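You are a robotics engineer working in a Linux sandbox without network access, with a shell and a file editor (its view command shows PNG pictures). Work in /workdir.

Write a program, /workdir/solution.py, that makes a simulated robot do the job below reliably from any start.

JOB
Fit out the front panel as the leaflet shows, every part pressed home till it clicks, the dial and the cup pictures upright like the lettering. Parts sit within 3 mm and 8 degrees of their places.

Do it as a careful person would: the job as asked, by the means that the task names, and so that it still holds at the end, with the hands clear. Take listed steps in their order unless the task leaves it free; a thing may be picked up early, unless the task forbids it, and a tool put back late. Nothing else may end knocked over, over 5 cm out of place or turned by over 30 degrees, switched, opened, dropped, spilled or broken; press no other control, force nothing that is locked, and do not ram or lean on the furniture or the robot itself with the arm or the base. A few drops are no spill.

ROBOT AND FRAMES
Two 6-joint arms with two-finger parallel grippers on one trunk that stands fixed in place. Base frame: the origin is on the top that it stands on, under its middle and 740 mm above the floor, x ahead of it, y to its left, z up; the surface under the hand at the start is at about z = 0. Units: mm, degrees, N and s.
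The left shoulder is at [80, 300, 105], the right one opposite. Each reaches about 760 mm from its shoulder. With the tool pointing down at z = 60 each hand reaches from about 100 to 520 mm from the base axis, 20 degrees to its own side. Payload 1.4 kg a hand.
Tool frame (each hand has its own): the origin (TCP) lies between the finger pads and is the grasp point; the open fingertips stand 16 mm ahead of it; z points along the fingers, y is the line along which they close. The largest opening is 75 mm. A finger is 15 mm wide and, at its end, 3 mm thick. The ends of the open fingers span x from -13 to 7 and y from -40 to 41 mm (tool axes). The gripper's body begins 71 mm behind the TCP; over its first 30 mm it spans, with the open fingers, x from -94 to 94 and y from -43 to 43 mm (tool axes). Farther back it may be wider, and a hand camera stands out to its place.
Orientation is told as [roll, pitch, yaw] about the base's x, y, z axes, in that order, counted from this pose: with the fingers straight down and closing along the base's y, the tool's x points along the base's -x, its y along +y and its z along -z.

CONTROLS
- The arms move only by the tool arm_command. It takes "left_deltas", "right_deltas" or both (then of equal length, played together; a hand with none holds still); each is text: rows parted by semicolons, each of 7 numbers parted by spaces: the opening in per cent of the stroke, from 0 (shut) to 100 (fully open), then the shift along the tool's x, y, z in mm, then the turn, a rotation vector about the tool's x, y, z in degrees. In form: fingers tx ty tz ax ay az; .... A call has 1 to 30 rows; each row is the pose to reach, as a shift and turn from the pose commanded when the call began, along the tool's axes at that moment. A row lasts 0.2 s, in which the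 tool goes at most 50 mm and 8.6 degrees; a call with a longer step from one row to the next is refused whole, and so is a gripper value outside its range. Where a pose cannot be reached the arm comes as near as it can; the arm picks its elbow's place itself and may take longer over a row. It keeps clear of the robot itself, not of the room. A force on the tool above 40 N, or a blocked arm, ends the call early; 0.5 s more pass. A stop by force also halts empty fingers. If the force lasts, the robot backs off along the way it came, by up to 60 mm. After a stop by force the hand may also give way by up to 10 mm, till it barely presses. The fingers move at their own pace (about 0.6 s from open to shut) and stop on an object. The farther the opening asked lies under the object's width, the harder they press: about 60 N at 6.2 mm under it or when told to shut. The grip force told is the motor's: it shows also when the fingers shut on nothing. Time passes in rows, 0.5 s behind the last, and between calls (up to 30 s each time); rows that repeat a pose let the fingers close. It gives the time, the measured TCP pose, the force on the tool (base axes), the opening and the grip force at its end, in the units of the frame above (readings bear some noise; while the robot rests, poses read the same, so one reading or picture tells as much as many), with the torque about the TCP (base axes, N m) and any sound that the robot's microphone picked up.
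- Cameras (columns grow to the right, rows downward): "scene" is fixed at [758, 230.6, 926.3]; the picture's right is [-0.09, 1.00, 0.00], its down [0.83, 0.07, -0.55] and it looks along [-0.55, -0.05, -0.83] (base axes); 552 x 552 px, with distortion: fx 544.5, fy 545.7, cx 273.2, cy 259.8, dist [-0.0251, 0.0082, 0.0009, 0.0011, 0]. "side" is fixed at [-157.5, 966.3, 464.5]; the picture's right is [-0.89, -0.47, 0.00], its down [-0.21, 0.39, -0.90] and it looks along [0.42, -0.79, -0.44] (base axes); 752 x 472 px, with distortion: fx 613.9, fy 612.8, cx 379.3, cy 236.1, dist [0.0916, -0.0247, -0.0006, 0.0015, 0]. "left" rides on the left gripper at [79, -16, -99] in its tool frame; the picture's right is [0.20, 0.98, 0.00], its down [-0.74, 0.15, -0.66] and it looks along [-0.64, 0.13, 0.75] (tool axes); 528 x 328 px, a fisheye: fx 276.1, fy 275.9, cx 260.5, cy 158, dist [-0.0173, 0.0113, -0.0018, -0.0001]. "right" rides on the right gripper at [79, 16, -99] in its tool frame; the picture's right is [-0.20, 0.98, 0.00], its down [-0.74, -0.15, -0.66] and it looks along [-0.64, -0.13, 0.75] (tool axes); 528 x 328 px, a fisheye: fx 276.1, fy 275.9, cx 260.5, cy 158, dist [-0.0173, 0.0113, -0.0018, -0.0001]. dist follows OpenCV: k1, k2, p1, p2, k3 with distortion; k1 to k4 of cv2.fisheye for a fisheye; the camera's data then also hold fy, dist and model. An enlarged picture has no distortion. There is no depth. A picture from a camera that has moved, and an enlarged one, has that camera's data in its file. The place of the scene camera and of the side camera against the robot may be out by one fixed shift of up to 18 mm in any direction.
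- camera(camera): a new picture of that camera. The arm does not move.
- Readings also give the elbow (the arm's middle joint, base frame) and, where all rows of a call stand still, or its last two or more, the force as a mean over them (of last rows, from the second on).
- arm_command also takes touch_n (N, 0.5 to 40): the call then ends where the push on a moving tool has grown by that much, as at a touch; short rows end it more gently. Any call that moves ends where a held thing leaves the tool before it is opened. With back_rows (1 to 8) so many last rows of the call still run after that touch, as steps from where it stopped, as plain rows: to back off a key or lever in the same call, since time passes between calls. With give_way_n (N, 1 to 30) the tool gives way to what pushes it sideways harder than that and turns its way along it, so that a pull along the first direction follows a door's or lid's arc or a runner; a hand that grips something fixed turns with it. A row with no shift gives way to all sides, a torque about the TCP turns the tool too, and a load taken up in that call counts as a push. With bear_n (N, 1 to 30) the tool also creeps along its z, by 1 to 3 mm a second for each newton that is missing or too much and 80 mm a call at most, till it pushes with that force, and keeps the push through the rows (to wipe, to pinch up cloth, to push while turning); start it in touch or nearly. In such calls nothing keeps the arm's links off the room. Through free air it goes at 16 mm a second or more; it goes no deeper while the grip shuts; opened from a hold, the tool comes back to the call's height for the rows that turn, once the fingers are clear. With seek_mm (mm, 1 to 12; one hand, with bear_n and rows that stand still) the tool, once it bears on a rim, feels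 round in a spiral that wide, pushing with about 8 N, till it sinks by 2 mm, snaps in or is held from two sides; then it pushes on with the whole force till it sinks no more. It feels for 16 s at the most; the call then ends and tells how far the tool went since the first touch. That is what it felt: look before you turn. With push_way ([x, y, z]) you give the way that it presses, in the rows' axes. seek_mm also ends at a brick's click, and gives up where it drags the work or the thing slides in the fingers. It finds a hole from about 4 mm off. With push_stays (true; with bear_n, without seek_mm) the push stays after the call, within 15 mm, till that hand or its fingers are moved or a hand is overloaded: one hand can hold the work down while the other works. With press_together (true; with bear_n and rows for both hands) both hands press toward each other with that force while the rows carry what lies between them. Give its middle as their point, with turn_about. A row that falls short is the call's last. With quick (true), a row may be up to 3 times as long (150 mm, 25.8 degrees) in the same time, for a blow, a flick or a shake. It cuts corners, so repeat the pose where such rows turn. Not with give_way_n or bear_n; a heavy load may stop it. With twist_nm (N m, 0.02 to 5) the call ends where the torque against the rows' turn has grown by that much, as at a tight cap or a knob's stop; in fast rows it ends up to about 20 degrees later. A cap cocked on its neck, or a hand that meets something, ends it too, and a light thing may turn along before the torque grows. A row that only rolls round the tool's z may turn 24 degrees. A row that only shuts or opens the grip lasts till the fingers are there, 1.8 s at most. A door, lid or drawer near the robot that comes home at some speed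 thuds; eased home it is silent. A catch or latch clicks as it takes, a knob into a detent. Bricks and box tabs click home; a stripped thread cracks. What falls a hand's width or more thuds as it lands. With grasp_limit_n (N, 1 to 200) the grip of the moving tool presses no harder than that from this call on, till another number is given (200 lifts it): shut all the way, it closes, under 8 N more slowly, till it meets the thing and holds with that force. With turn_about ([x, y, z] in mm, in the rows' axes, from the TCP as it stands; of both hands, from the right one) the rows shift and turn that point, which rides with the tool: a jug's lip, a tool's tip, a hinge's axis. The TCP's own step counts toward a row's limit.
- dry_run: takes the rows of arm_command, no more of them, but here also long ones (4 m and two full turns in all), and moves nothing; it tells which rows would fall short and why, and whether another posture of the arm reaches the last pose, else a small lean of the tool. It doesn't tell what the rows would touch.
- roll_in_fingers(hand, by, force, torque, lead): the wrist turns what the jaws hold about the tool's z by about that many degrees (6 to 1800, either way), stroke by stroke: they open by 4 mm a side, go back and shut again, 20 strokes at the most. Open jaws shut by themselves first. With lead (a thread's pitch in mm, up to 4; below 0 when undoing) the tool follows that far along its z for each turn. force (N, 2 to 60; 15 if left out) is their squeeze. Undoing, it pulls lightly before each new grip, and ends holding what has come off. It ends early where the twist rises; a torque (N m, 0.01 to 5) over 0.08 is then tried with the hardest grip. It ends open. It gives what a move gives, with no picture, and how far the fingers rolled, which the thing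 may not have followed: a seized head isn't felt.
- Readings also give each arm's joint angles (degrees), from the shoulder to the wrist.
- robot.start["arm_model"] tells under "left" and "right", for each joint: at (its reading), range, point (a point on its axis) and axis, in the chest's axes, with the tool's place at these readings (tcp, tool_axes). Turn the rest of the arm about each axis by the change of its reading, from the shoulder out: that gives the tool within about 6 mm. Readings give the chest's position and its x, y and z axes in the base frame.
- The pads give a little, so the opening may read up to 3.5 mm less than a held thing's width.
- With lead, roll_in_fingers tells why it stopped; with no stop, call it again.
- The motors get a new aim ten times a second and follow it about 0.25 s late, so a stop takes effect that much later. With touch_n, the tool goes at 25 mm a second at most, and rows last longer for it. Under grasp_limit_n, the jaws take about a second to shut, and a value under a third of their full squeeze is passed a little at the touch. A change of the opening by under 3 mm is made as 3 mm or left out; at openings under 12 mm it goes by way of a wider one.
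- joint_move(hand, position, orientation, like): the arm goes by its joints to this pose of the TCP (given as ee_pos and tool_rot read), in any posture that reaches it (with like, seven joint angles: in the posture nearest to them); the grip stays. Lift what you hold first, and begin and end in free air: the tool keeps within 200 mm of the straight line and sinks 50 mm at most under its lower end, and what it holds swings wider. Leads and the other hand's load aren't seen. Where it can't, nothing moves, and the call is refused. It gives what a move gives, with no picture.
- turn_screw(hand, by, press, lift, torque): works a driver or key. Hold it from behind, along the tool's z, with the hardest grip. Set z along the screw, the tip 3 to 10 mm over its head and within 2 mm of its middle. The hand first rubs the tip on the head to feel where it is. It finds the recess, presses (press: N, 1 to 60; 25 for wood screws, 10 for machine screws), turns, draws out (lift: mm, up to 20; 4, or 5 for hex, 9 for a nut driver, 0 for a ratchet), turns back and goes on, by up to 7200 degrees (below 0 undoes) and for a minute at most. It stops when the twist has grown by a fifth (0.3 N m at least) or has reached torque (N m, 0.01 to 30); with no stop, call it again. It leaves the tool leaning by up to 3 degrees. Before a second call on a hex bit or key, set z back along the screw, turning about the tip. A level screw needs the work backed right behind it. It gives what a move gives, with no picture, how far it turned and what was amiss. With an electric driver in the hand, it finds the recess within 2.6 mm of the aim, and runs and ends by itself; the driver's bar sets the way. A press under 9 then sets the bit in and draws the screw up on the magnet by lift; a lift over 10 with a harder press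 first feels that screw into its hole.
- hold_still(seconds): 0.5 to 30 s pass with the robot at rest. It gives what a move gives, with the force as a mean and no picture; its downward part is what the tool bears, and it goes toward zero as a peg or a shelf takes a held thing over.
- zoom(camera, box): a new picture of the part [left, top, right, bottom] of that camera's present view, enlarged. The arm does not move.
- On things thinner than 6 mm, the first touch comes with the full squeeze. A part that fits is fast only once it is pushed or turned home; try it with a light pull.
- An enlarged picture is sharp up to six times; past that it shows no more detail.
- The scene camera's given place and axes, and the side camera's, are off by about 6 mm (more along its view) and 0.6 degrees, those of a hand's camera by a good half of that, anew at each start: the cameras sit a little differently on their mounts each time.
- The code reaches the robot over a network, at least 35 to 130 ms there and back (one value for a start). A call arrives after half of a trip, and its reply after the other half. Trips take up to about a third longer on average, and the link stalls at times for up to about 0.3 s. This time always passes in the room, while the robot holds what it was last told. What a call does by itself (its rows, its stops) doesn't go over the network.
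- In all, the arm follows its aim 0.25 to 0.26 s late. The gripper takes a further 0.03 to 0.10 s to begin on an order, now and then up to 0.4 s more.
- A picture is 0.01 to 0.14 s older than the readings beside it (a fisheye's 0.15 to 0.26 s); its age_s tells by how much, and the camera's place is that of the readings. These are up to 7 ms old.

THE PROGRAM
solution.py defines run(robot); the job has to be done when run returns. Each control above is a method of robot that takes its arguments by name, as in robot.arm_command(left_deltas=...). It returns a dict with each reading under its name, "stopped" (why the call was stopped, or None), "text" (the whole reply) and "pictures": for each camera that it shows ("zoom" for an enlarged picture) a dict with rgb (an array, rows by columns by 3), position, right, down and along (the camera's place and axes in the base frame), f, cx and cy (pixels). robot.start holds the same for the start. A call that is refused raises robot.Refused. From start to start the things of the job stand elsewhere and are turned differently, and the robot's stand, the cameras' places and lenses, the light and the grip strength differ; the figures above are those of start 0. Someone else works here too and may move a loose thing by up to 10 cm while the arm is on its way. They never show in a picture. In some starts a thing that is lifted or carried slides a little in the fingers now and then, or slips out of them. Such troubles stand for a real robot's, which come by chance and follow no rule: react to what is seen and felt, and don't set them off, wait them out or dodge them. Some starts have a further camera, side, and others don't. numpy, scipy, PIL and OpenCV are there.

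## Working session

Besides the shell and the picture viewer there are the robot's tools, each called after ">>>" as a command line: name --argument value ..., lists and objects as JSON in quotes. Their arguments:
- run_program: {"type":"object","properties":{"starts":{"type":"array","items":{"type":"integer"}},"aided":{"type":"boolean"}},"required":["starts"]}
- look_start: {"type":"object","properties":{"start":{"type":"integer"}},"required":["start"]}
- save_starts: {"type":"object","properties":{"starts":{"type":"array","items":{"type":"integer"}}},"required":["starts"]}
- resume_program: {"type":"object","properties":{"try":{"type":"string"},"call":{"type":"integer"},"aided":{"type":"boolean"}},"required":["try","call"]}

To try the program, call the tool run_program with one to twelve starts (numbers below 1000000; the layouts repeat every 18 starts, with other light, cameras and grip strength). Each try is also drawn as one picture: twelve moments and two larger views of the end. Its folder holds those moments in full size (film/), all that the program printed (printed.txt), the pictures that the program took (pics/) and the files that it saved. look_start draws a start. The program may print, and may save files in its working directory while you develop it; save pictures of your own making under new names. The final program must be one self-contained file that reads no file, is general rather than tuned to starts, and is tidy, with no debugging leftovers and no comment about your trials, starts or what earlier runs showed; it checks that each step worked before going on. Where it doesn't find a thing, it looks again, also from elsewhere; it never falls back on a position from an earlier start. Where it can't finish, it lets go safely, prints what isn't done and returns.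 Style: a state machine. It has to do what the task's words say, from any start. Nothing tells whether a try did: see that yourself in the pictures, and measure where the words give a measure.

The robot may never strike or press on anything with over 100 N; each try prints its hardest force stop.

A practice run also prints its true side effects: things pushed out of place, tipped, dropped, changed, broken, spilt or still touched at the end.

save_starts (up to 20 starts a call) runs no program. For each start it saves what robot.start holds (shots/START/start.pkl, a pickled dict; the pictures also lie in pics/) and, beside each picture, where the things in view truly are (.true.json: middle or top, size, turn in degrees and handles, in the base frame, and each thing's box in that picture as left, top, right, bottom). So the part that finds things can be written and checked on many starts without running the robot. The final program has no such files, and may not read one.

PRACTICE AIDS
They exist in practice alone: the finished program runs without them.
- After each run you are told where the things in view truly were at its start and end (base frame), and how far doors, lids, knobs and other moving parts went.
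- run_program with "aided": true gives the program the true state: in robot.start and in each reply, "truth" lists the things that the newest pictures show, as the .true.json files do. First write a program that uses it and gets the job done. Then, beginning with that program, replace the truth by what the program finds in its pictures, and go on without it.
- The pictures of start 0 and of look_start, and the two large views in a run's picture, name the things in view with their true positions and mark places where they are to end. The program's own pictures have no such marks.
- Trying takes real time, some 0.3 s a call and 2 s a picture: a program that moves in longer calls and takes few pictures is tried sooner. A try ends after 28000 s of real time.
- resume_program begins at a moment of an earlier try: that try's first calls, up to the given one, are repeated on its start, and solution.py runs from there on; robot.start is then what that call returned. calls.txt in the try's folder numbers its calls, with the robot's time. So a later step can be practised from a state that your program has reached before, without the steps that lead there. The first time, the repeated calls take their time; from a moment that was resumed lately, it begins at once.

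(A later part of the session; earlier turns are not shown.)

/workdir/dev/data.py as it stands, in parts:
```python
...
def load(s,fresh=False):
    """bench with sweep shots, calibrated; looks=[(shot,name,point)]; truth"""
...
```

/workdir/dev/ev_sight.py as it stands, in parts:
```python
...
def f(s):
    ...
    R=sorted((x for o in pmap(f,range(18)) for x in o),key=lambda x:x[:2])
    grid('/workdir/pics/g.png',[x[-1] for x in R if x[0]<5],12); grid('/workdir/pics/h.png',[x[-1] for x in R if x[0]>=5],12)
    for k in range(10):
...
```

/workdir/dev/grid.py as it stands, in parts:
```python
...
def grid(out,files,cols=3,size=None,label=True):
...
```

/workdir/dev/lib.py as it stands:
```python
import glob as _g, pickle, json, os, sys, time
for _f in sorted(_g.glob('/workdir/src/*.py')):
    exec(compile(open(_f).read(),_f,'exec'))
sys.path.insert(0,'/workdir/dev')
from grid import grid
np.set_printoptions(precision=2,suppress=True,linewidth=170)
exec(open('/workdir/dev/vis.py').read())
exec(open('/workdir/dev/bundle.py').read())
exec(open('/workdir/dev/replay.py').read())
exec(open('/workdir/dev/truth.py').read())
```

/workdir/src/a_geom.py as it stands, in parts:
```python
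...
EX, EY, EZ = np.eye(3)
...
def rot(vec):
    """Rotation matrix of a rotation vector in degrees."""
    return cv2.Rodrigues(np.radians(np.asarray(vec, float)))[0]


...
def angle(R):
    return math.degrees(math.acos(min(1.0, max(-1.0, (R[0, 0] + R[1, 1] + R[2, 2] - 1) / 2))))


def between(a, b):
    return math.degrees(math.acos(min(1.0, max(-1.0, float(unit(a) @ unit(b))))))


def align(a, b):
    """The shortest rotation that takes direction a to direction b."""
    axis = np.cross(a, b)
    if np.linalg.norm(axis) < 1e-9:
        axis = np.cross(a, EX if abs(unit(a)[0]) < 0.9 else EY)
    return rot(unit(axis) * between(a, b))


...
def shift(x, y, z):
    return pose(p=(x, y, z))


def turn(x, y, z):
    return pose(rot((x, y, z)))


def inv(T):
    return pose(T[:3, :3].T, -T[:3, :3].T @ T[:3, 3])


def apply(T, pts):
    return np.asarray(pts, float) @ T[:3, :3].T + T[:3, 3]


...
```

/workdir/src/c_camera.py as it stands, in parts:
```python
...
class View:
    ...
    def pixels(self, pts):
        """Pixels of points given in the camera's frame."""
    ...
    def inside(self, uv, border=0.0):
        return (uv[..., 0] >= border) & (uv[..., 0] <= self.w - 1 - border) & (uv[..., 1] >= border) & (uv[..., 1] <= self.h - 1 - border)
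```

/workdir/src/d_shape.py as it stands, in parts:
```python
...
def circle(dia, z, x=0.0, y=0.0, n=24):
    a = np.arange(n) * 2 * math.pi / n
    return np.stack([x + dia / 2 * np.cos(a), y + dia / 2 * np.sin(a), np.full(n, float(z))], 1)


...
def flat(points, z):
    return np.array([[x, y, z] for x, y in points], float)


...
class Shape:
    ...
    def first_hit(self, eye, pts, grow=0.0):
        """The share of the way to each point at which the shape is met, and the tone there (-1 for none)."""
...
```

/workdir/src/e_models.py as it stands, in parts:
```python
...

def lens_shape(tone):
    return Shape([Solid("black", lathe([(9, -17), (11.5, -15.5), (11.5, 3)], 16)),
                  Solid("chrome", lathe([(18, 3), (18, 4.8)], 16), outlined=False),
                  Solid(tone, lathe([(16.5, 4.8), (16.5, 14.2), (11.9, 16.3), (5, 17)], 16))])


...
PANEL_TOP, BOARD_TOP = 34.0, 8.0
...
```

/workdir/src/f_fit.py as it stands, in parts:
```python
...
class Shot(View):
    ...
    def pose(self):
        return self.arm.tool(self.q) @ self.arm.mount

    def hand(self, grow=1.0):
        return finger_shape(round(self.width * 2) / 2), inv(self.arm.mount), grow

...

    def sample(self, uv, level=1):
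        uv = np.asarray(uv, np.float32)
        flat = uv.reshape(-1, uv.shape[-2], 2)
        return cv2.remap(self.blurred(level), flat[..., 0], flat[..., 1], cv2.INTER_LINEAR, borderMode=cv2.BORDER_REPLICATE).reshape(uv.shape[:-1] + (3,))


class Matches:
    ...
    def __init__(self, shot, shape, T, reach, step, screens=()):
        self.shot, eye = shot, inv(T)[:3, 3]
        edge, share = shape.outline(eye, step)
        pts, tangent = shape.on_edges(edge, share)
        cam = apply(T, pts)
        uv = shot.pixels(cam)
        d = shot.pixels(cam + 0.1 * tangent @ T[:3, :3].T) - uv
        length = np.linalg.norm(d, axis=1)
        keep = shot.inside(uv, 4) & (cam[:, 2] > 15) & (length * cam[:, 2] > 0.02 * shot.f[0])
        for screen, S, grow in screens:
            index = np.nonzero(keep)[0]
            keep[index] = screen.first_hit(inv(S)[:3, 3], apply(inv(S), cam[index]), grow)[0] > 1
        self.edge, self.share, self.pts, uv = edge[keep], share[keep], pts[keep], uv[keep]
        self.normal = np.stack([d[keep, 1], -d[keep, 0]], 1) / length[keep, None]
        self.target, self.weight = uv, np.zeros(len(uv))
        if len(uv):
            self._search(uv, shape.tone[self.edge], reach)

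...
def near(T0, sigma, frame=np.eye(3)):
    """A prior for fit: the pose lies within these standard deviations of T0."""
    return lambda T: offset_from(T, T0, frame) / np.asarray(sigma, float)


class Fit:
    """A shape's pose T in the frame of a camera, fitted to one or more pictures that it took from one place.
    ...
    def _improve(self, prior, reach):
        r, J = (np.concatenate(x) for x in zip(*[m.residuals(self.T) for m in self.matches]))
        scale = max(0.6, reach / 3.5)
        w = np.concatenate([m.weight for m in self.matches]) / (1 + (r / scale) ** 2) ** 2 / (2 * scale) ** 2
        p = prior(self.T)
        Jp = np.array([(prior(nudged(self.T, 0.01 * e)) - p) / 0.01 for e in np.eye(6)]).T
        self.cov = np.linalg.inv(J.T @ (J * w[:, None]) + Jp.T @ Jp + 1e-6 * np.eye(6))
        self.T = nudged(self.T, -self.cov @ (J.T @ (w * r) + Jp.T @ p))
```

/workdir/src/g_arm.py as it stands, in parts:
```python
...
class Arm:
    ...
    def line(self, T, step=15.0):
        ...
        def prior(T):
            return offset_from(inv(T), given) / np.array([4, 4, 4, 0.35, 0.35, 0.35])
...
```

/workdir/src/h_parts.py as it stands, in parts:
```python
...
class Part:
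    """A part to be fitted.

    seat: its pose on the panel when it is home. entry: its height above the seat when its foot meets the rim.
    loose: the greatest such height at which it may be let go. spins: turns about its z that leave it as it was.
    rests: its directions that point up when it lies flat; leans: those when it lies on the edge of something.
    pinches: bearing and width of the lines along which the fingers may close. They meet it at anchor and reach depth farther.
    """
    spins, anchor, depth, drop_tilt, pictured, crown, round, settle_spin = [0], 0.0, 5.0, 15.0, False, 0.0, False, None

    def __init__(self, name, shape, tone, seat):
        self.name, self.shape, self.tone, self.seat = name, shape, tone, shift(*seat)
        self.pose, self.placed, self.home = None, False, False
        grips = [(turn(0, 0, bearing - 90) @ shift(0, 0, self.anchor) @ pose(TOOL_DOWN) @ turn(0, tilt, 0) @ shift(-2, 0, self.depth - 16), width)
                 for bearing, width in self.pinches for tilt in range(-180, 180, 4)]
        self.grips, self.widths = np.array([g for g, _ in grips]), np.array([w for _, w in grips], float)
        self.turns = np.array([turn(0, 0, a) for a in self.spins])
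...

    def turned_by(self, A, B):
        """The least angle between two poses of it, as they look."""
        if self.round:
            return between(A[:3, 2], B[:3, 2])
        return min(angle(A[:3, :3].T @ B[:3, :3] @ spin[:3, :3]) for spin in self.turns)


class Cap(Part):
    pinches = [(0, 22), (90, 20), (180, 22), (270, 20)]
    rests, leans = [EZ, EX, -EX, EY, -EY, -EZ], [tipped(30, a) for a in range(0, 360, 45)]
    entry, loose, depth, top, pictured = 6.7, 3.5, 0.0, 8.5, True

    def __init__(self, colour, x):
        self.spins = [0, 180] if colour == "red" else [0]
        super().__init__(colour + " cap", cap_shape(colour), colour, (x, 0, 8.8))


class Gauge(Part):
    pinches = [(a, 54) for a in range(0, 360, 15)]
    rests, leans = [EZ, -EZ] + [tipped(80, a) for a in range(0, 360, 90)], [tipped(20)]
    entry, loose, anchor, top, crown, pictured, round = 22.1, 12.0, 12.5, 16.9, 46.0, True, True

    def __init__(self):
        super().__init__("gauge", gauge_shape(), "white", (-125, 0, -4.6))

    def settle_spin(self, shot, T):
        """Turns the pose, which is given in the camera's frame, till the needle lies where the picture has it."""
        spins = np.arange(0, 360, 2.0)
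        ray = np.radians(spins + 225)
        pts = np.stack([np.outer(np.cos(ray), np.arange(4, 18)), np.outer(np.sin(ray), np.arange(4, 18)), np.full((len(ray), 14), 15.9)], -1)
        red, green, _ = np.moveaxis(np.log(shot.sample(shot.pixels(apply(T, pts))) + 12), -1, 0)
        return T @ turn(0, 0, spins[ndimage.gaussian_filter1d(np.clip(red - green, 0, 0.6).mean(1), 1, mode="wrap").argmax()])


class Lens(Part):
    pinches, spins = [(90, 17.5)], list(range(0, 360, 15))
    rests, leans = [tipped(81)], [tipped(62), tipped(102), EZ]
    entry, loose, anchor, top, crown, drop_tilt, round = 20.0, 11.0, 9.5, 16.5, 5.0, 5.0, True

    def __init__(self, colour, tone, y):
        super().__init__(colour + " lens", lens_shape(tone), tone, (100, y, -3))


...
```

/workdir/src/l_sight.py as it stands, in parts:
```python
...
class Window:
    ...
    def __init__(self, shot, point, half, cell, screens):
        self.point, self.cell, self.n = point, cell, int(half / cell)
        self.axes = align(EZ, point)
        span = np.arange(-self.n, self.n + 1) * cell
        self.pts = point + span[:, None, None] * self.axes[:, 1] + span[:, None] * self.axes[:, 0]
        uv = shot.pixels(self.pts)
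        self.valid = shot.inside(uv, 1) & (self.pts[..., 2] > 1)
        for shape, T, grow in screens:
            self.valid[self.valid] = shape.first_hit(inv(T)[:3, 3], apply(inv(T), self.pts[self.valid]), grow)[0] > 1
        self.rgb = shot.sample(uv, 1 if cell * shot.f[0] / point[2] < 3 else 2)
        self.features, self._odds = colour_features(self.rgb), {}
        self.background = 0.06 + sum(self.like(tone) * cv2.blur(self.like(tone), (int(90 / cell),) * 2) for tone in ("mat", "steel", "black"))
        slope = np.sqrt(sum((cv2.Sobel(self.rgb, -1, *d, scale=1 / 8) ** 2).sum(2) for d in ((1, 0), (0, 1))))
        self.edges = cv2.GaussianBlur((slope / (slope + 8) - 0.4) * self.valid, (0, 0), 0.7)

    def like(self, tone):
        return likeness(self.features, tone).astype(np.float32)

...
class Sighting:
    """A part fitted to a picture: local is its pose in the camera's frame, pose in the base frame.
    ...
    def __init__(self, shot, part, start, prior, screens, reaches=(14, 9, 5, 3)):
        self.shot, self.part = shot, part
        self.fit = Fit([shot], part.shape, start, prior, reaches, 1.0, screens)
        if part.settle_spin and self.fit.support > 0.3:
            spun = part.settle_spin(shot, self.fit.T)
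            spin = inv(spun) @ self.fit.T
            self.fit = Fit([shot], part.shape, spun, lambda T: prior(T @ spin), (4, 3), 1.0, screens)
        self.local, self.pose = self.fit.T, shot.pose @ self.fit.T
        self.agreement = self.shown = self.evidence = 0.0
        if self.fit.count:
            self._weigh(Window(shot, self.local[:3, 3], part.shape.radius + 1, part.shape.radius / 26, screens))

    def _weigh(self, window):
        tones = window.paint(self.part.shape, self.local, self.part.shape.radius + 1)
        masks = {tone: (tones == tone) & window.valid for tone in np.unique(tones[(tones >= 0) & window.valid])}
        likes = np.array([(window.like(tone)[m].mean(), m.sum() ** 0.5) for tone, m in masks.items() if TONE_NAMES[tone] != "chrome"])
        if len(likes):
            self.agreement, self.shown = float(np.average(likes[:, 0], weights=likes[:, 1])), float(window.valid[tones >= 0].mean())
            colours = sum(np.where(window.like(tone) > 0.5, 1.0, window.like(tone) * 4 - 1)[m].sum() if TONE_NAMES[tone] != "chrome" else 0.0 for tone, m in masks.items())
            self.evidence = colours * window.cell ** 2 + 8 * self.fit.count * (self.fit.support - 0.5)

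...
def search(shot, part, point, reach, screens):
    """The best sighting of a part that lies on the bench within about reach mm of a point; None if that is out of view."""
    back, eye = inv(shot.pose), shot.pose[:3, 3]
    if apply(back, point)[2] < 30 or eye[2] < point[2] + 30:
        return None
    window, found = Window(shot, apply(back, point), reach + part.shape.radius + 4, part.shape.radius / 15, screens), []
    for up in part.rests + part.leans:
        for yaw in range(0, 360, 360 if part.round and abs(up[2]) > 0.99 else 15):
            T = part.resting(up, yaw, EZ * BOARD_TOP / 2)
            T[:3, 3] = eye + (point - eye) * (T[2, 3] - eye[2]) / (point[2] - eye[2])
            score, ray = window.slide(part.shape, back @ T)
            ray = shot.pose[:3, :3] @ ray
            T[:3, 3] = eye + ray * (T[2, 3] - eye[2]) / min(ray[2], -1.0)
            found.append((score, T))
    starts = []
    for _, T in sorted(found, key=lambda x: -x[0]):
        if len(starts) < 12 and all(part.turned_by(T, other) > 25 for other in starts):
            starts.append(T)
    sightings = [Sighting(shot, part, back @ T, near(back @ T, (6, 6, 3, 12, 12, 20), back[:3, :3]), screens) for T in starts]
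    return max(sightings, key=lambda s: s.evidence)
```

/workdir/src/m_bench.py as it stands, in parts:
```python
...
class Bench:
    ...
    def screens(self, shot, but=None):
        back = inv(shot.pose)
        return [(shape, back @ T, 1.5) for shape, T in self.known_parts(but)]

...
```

View /workdir/pics/h.png

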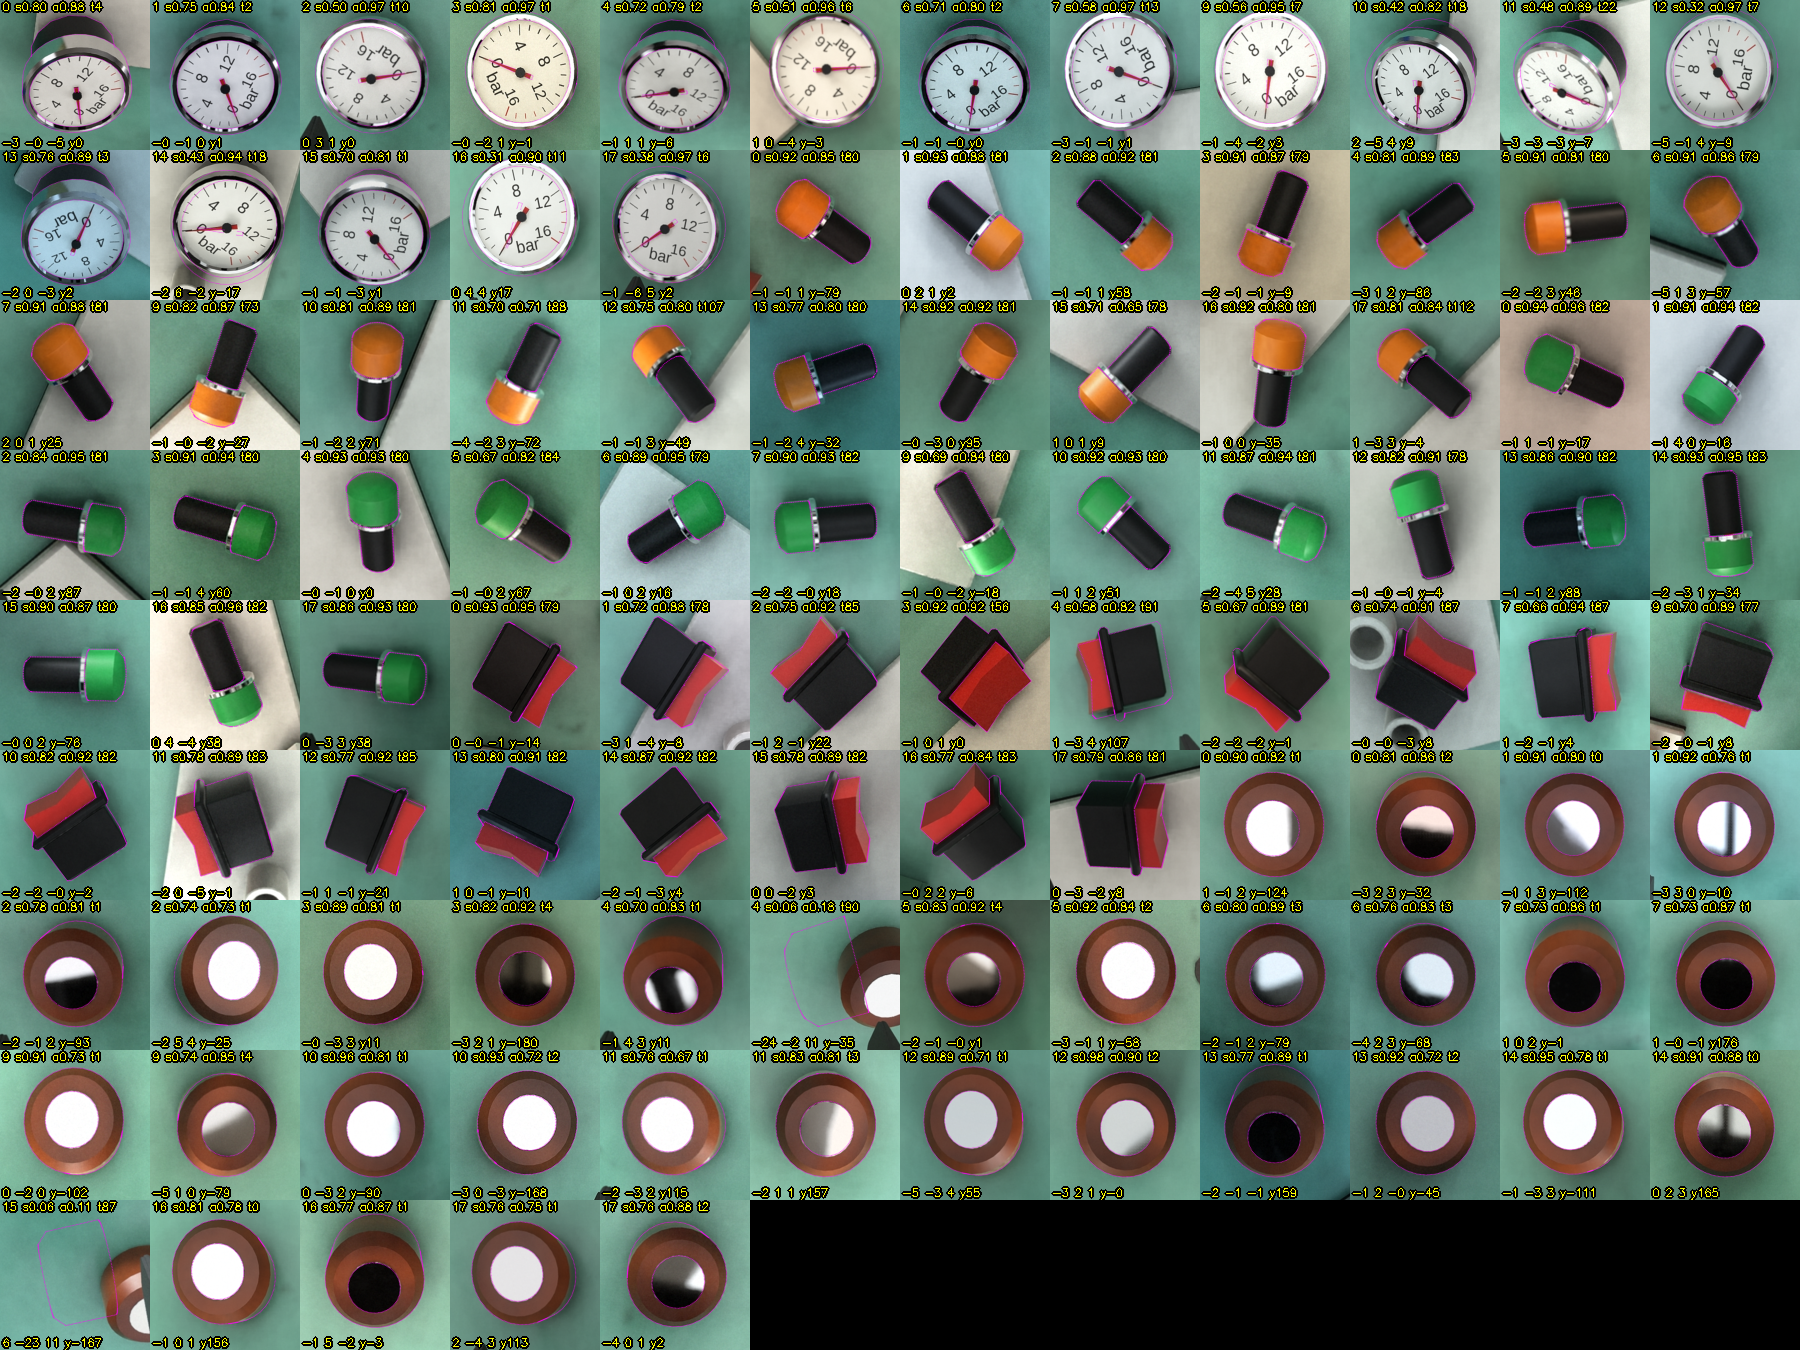

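```bash
cd /workdir && cat > /tmp/t.py <<'E'
exec(open('/workdir/dev/data.py').read())
ims=[]
for s in (3,1,6,13,15,0):
    b,looks,truth=load(s)
    for shot,name,p in looks:
        if name=='panel gauge':
            S=search(shot,b.parts[5],p,25,[shot.hand()])
            g=np.linspace(-30,30,600); P=np.dstack([*np.meshgrid(g,-g),np.full((600,600),14.6)])
            im=shot.sample(shot.pixels(apply(S.local,P)),0.1).clip(0,255).astype(np.uint8)[:,:,::-1].copy()
            for r in (5,10,15,20,25): cv2.circle(im,(300,300),r*10,(255,0,255),1)
            ims.append(im); print(shot.w,shot.f[0]/S.local[2,3])
grid('/workdir/pics/g.png',ims,3)
E
python3 /tmp/t.py
```

```text
528 3.5267286275301224
528 3.671210462921179
528 3.510165813860244
528 3.7063842693650058
528 3.4288376633425544
528 3.530604431605976
```

View /workdir/pics/g.png

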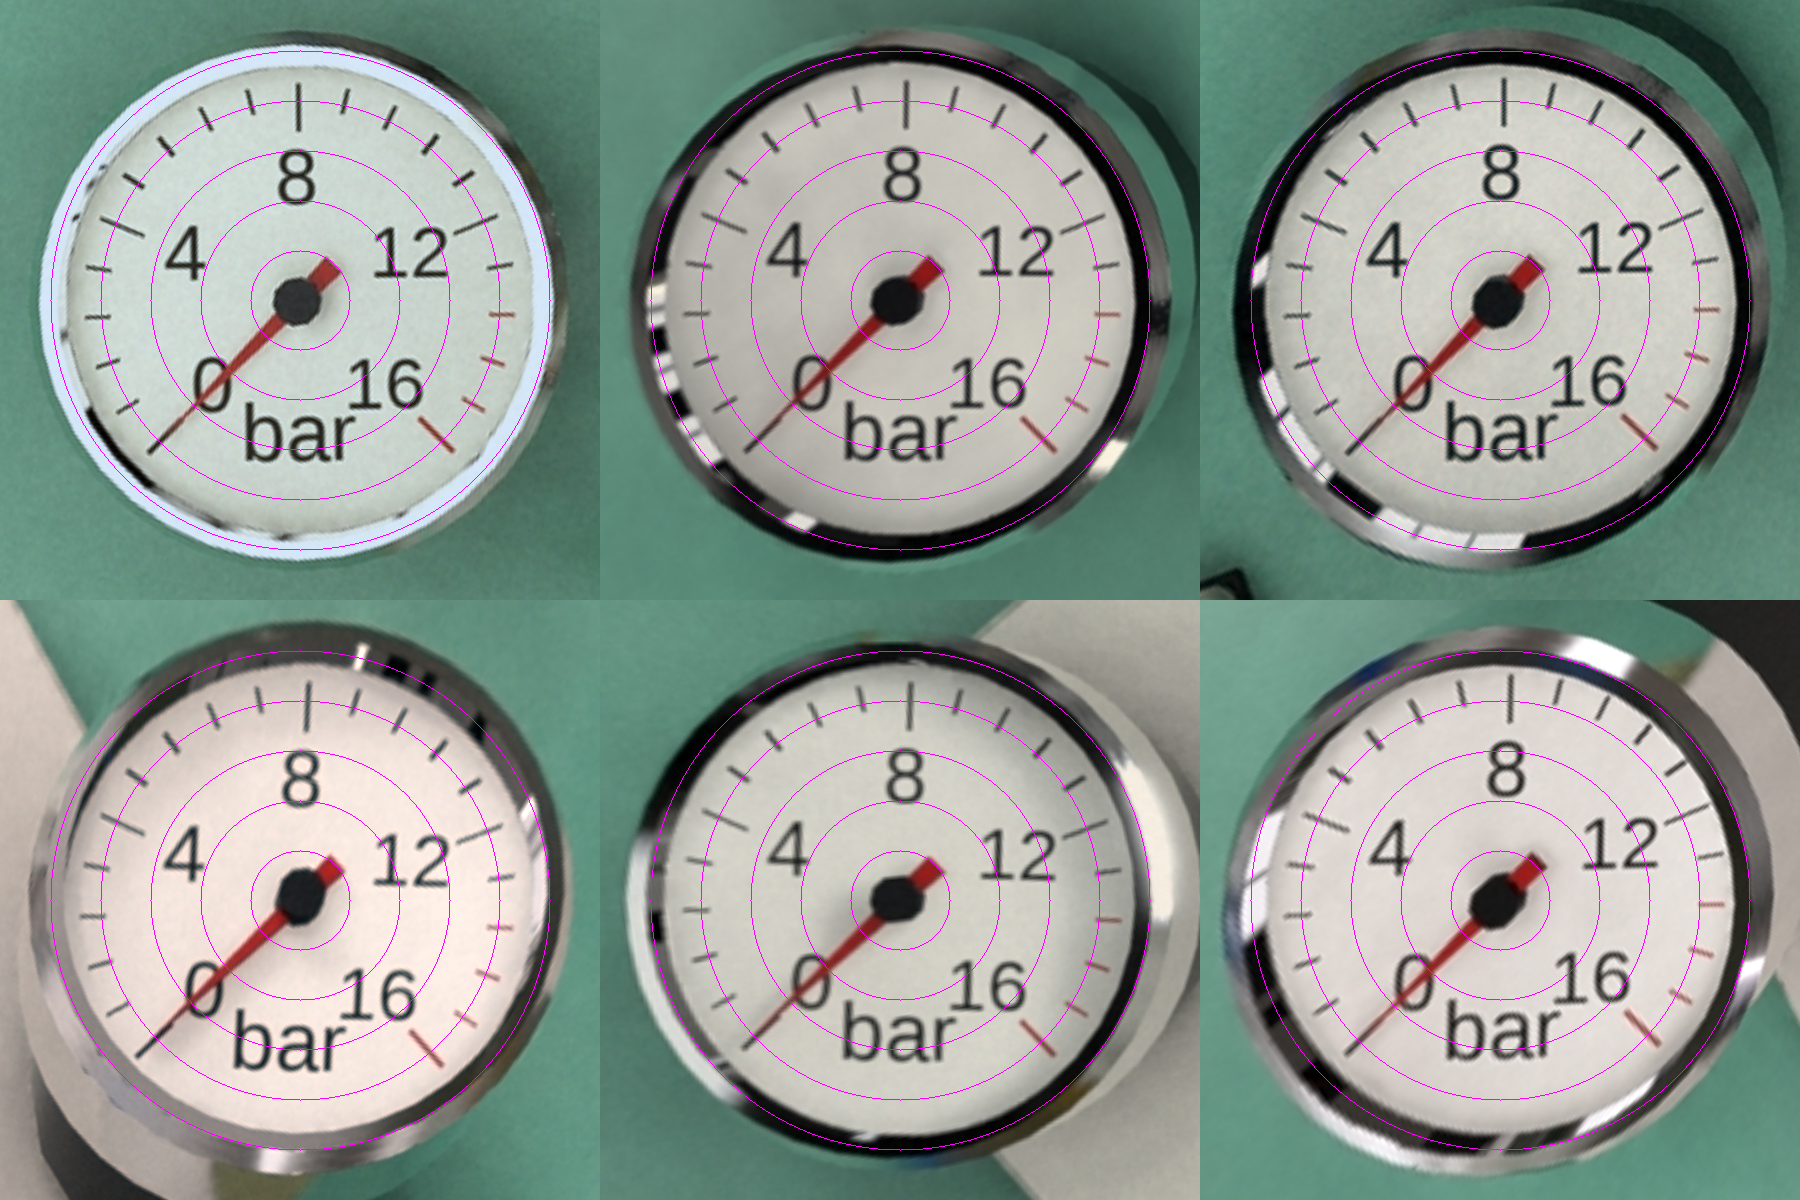

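```bash
cd /workdir && python3 - <<'E'
p='src/e_models.py'; s=open(p).read()
s=s.replace('''def lens_shape(tone):''','''DIAL_Z, DIAL_CELL, DIAL_SPAN = 14.6, 0.4, np.arange(-60, 61) * 0.4


def dial_ink():
    """What is printed on the gauge's dial, from 0 to 1, on the cells of DIAL_SPAN; rows run along y."""
    ink = np.zeros((484, 484), np.uint8)

    def stroke(bearing, near_end, far_end, mm):
        way = np.array([math.cos(math.radians(bearing)), -math.sin(math.radians(bearing))])
        cv2.line(ink, *(tuple(int(v) for v in 242 + 10 * r * way) for r in (near_end, far_end)), 255, int(mm * 10))
    for k in range(21):
        stroke(225 - 13.5 * k, 19.5 if k % 5 else 17.2, 21.6, 0.4)
    for ends in ((0, 0, 4.7), (-5, 0, 1.6), (0, 7, 1.2), (7, 17, 0.6)):
        stroke(225, *ends)
    for text, x, y, width in (("0", -8.8, -8.5, 3.8), ("4", -11.4, 4.7, 4), ("8", -0.1, 12.3, 3.8), ("12", 11.2, 4.7, 7.6), ("16", 8.6, -8.4, 7.6), ("bar", 0, -13.3, 11)):
        glyphs = cv2.putText(np.zeros((90, 200), np.uint8), text, (10, 70), cv2.FONT_HERSHEY_SIMPLEX, 2.2, 255, 5)
        left, top, w, h = cv2.boundingRect(glyphs)
        patch = ink[int(215 - 10 * y):, int(242 + 10 * x - 5 * width):][:54, :int(10 * width)]
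        np.maximum(patch, cv2.resize(glyphs[top:top + h, left:left + w], patch.shape[::-1]), out=patch)
    return cv2.resize(ink[::-1].astype(np.float32) / 255, (121, 121), interpolation=cv2.INTER_AREA)


DIAL_INK = dial_ink()


def lens_shape(tone):''')
open(p,'w').write(s)

p='src/f_fit.py'; s=open(p).read()
s=s.replace('''        p = prior(self.T)
        Jp''','''        self._step(r, J, w, prior)

    def _step(self, r, J, w, prior):
        p = prior(self.T)
        Jp''')
s=s.replace('''        keep = shot.inside(uv, 4) & (cam[:, 2] > 15) & (length * cam[:, 2] > 0.02 * shot.f[0])
        for screen, S, grow in screens:
            index = np.nonzero(keep)[0]
            keep[index] = screen.first_hit(inv(S)[:3, 3], apply(inv(S), cam[index]), grow)[0] > 1
''','''        keep = shot.shows(cam, screens) & (length * cam[:, 2] > 0.02 * shot.f[0])
''')
s=s.replace('''    def sample(self, uv, level=1):''','''    def shows(self, pts, screens):
        """Which of these points of the camera's frame are in the picture and behind none of the screens."""
        shown = self.inside(self.pixels(pts), 4) & (pts[..., 2] > 15)
        for shape, T, grow in screens:
            shown[shown] = shape.first_hit(inv(T)[:3, 3], apply(inv(T), pts[shown]), grow)[0] > 1
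        return shown

    def sample(self, uv, level=1):''')
s+='''

class DialFit(Fit):
    """The gauge's pose, fitted to the print on its dial, since its chrome ring shows more edges than it has."""
    POINTS = np.dstack([*np.meshgrid(DIAL_SPAN, DIAL_SPAN), np.full(DIAL_INK.shape, DIAL_Z)])

    def __init__(self, shot, T, prior, screens):
        self.shot, self.T, self.support, self.count, self.cov = shot, T, 0.0, 0, np.eye(6) * 1e4
        self.shown = shot.shows(apply(T, self.POINTS), screens) & (np.hypot(*self.POINTS[..., :2].T) < 22.4)
        if self.shown.sum() < 2500:
            return
        spin = self._spin()
        self.T = T @ spin
        self.shown = shot.shows(apply(self.T, self.POINTS), screens) & (np.hypot(*self.POINTS[..., :2].T) < 22.4)
        for blur in (1.6, 1.6, 1.6, 1.6, 1.1, 1.1, 1.1, 0.7, 0.7, 0.7, 0.45, 0.45, 0.45):
            self._align(blur, lambda T: prior(T @ inv(spin)))
        self.count = int(self.shown.sum() / 30)

    def _ink(self):
        green = self.shot.sample(self.shot.pixels(apply(self.T, self.POINTS)))[..., 1]
        paper = cv2.morphologyEx(green, cv2.MORPH_CLOSE, np.ones((15, 15)))
        return np.clip(1.25 * (1 - green / (paper + 1)) - 0.06, 0, 1) * self.shown

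    def _spin(self):
        """The turn that lays the print on the picture best, with the hub up to 5 mm off."""
        ink, best = np.pad(cv2.GaussianBlur(self._ink(), (0, 0), 2), 12), (-1.0, None)
        for degrees in range(0, 360, 5):
            turned = cv2.warpAffine(DIAL_INK, cv2.getRotationMatrix2D((60, 60), -degrees, 1), (121, 121))
            _, score, _, (u, v) = cv2.minMaxLoc(cv2.matchTemplate(ink.astype(np.float32), turned - turned.mean(), cv2.TM_CCORR))
            best = max(best, (score, shift((u - 12) * DIAL_CELL, (v - 12) * DIAL_CELL, 0) @ turn(0, 0, degrees)), key=lambda x: x[0])
        return best[1]

    def _align(self, blur, prior):
        seen, printed = (cv2.GaussianBlur(x.astype(np.float32), (0, 0), blur / DIAL_CELL) for x in (self._ink(), DIAL_INK * self.shown))
        seen *= printed.sum() / max(seen.sum(), 1e-6)
        g = np.dstack(np.gradient((seen + printed) / 2, DIAL_CELL)[::-1])[self.shown]
        pts, r = self.POINTS[self.shown], (seen - printed)[self.shown]
        ray = pts - inv(self.T)[:3, 3]
        g = np.column_stack([g, -(g * ray[:, :2]).sum(1) / ray[:, 2]])
        self.support = max(0.0, float(np.corrcoef(seen[self.shown] + 1e-6 * pts[:, 0], printed[self.shown])[0, 1]))
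        self._step(r, np.hstack([g, np.cross(pts, g) * math.radians(1)]), np.full(len(r), 0.012 / blur ** 2 / np.mean(r ** 2)), prior)
'''
open(p,'w').write(s)

p='src/h_parts.py'; s=open(p).read()
a=s.index("    def settle_spin(self, shot, T):"); b=s.index("class Lens")
s=s[:a]+'''    def fit(self, shot, T, prior, reaches, screens):
        fit = super().fit(shot, T, prior, reaches, screens)
        if not fit.count or between(-fit.T[:3, 3], fit.T[:3, 2]) > 72:
            return fit
        fit.support *= 0.6
        return max([fit] + [DialFit(shot, start, prior, screens) for start in (T, fit.T)], key=lambda f: f.merit)


'''+s[b:]
s=s.replace("crown, round, settle_spin = [0], 0.0, 5.0, 15.0, False, 0.0, False, None","crown, round = [0], 0.0, 5.0, 15.0, False, 0.0, False")
s=s.replace('''    def turned_by(self, A, B):''','''    def fit(self, shot, T, prior, reaches, screens):
        return Fit([shot], self.shape, T, prior, reaches, 1.0, screens)

    def turned_by(self, A, B):''')
open(p,'w').write(s)

p='src/l_sight.py'; s=open(p).read()
s=s.replace('''        self.fit = Fit([shot], part.shape, start, prior, reaches, 1.0, screens)
        if part.settle_spin and self.fit.support > 0.3:
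            spun = part.settle_spin(shot, self.fit.T)
            spin = inv(spun) @ self.fit.T
            self.fit = Fit([shot], part.shape, spun, lambda T: prior(T @ spin), (4, 3), 1.0, screens)
''','''        self.fit = part.fit(shot, start, prior, reaches, screens)
''')
s=s.replace('''        uv = shot.pixels(self.pts)
        self.valid = shot.inside(uv, 1) & (self.pts[..., 2] > 1)
        for shape, T, grow in screens:
            self.valid[self.valid] = shape.first_hit(inv(T)[:3, 3], apply(inv(T), self.pts[self.valid]), grow)[0] > 1
        self.rgb = shot.sample(uv,''','''        self.valid = shot.shows(self.pts, screens)
        self.rgb = shot.sample(shot.pixels(self.pts),''')
a=s.index("    starts = []")
s=s[:a]+'''    starts = []
    for _, T in sorted(found, key=lambda x: -x[0]):
        if len(starts) < part.tries and all(part.turned_by(T, other) > 25 for other in starts):
            starts.append(T)
    sightings = [Sighting(shot, part, back @ T, near(back @ T, (6, 6, 4, 12, 12, 20), back[:3, :3]), screens) for T in starts]
    sightings = sorted(sightings, key=lambda s: -s.evidence)[:3]
    for T in [s.pose for s in sightings] + starts[:4]:
        sightings += lying_flat(shot, part, T, screens)
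    return max(sightings, key=lambda s: s.evidence)


def lying_flat(shot, part, T, screens):
    """Sightings of a part that lies flat on the mat or a board, about as at pose T. These count for more than tilted ones."""
    back, eye = inv(shot.pose), shot.pose[:3, 3]
    R = part.nearest_rest(T[:3, :3])
    sightings = []
    for z in (0.0, BOARD_TOP) if angle(R.T @ T[:3, :3]) < 20 else ():
        start = back @ pose(R, eye + (T[:3, 3] - eye) * (z - (part.shape.verts @ R[2]).min() - eye[2]) / (T[2, 3] - eye[2]))
        sightings.append(Sighting(shot, part, start, near(start, (6, 6, 1.0, 0.7, 0.7, 20), back[:3, :3]), screens, (10, 7, 5, 3)))
        sightings[-1].evidence += 0.4 * sightings[-1].fit.count
    return sightings
'''
s=s.replace("np.where(window.like(tone) > 0.5, 1.0, window.like(tone) * 4 - 1)","np.minimum(1.0, window.like(tone) * 14 - 5)")
open(p,'w').write(s)
p='src/h_parts.py'; s=open(p).read()
s=s.replace('''    def turned_by(self, A, B):''','''    def nearest_rest(self, R):
        """The orientation nearest to R in which it lies flat."""
        ups = [rot((0, 0, spin)) @ up for up in self.rests for spin in (range(0, 360, 3) if self.round else self.spins)]
        return align(R @ max(ups, key=lambda up: R[2] @ up), EZ) @ R

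    def turned_by(self, A, B):''')
s=s.replace("crown, round = [0], 0.0, 5.0, 15.0, False, 0.0, False","crown, round, tries = [0], 0.0, 5.0, 15.0, False, 0.0, False, 10")
s=s.replace("entry, loose, anchor, top, crown, pictured, round = 22.1, 12.0, 12.5, 16.9, 46.0, True, True","entry, loose, anchor, top, crown, pictured, round, tries = 22.1, 12.0, 12.5, 16.9, 46.0, True, True, 4")
s=s.replace("entry, loose, depth, top, pictured = 6.7, 3.5, 0.0, 8.5, True","entry, loose, depth, top, pictured, tries = 6.7, 3.5, 0.0, 8.5, True, 24")
open(p,'w').write(s)
E
sed -i "s/grid('\/workdir\/pics\/g.png',\[x\[-1\] for x in R if x\[0\]<5\],12); grid('\/workdir\/pics\/h.png',\[x\[-1\] for x in R if x\[0\]>=5\],12)/grid('\/workdir\/pics\/g.png',[x[-1] for x in R if x[0]==5 or x[5]<.72 or abs(x[2]).max()>4.5 or (x[0]<5 and x[4]>6)],12)/" dev/ev_sight.py; time python3 dev/ev_sight.py 2>&1 | tail -20
```

```text
0 17 med d [-0.65  0.42 -1.21] mad [0.93 0.75 1.34] sup [0.76 0.92] agr [0.84 0.9 ] t 0.6
1 17 med d [-1.59  1.84 -1.92] mad [1.63 1.92 3.18] sup [0.33 0.78] agr [0.47 0.83] t 0.6
2 17 med d [-0.01  0.87 -0.62] mad [1.16 0.93 1.05] sup [0.69 0.84] agr [0.78 0.89] t 0.7
3 17 med d [-0.81  0.51 -0.71] mad [0.81 1.02 0.71] sup [0.8  0.87] agr [0.75 0.86] t 0.7
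4 17 med d [-0.78  0.5  -1.18] mad [1.14 1.07 1.25] sup [0.7  0.92] agr [0.85 0.88] t 0.6
5 17 med d [-1.31 -0.79 -0.28] mad [1.41 0.96 2.39] sup [0.88 0.92] agr [0.83 0.91] t 4.1
6 17 med d [-0.83 -0.7   0.55] mad [1.02 1.2  0.6 ] sup [0.7  0.88] agr [0.77 0.87] t 0.3
7 17 med d [-0.76  0.12  0.67] mad [0.81 0.95 0.83] sup [0.76 0.88] agr [0.86 0.94] t 0.3
8 17 med d [-0.55  0.06 -2.09] mad [0.71 0.67 2.09] sup [0.71 0.78] agr [0.87 0.92] t 0.6
9 33 med d [-1.9   0.29  1.48] mad [1.93 1.79 1.51] sup [0.72 0.81] agr [0.71 0.82] t 0.4
real	1m30.579s
user	2m50.405s
sys	0m1.537s
```

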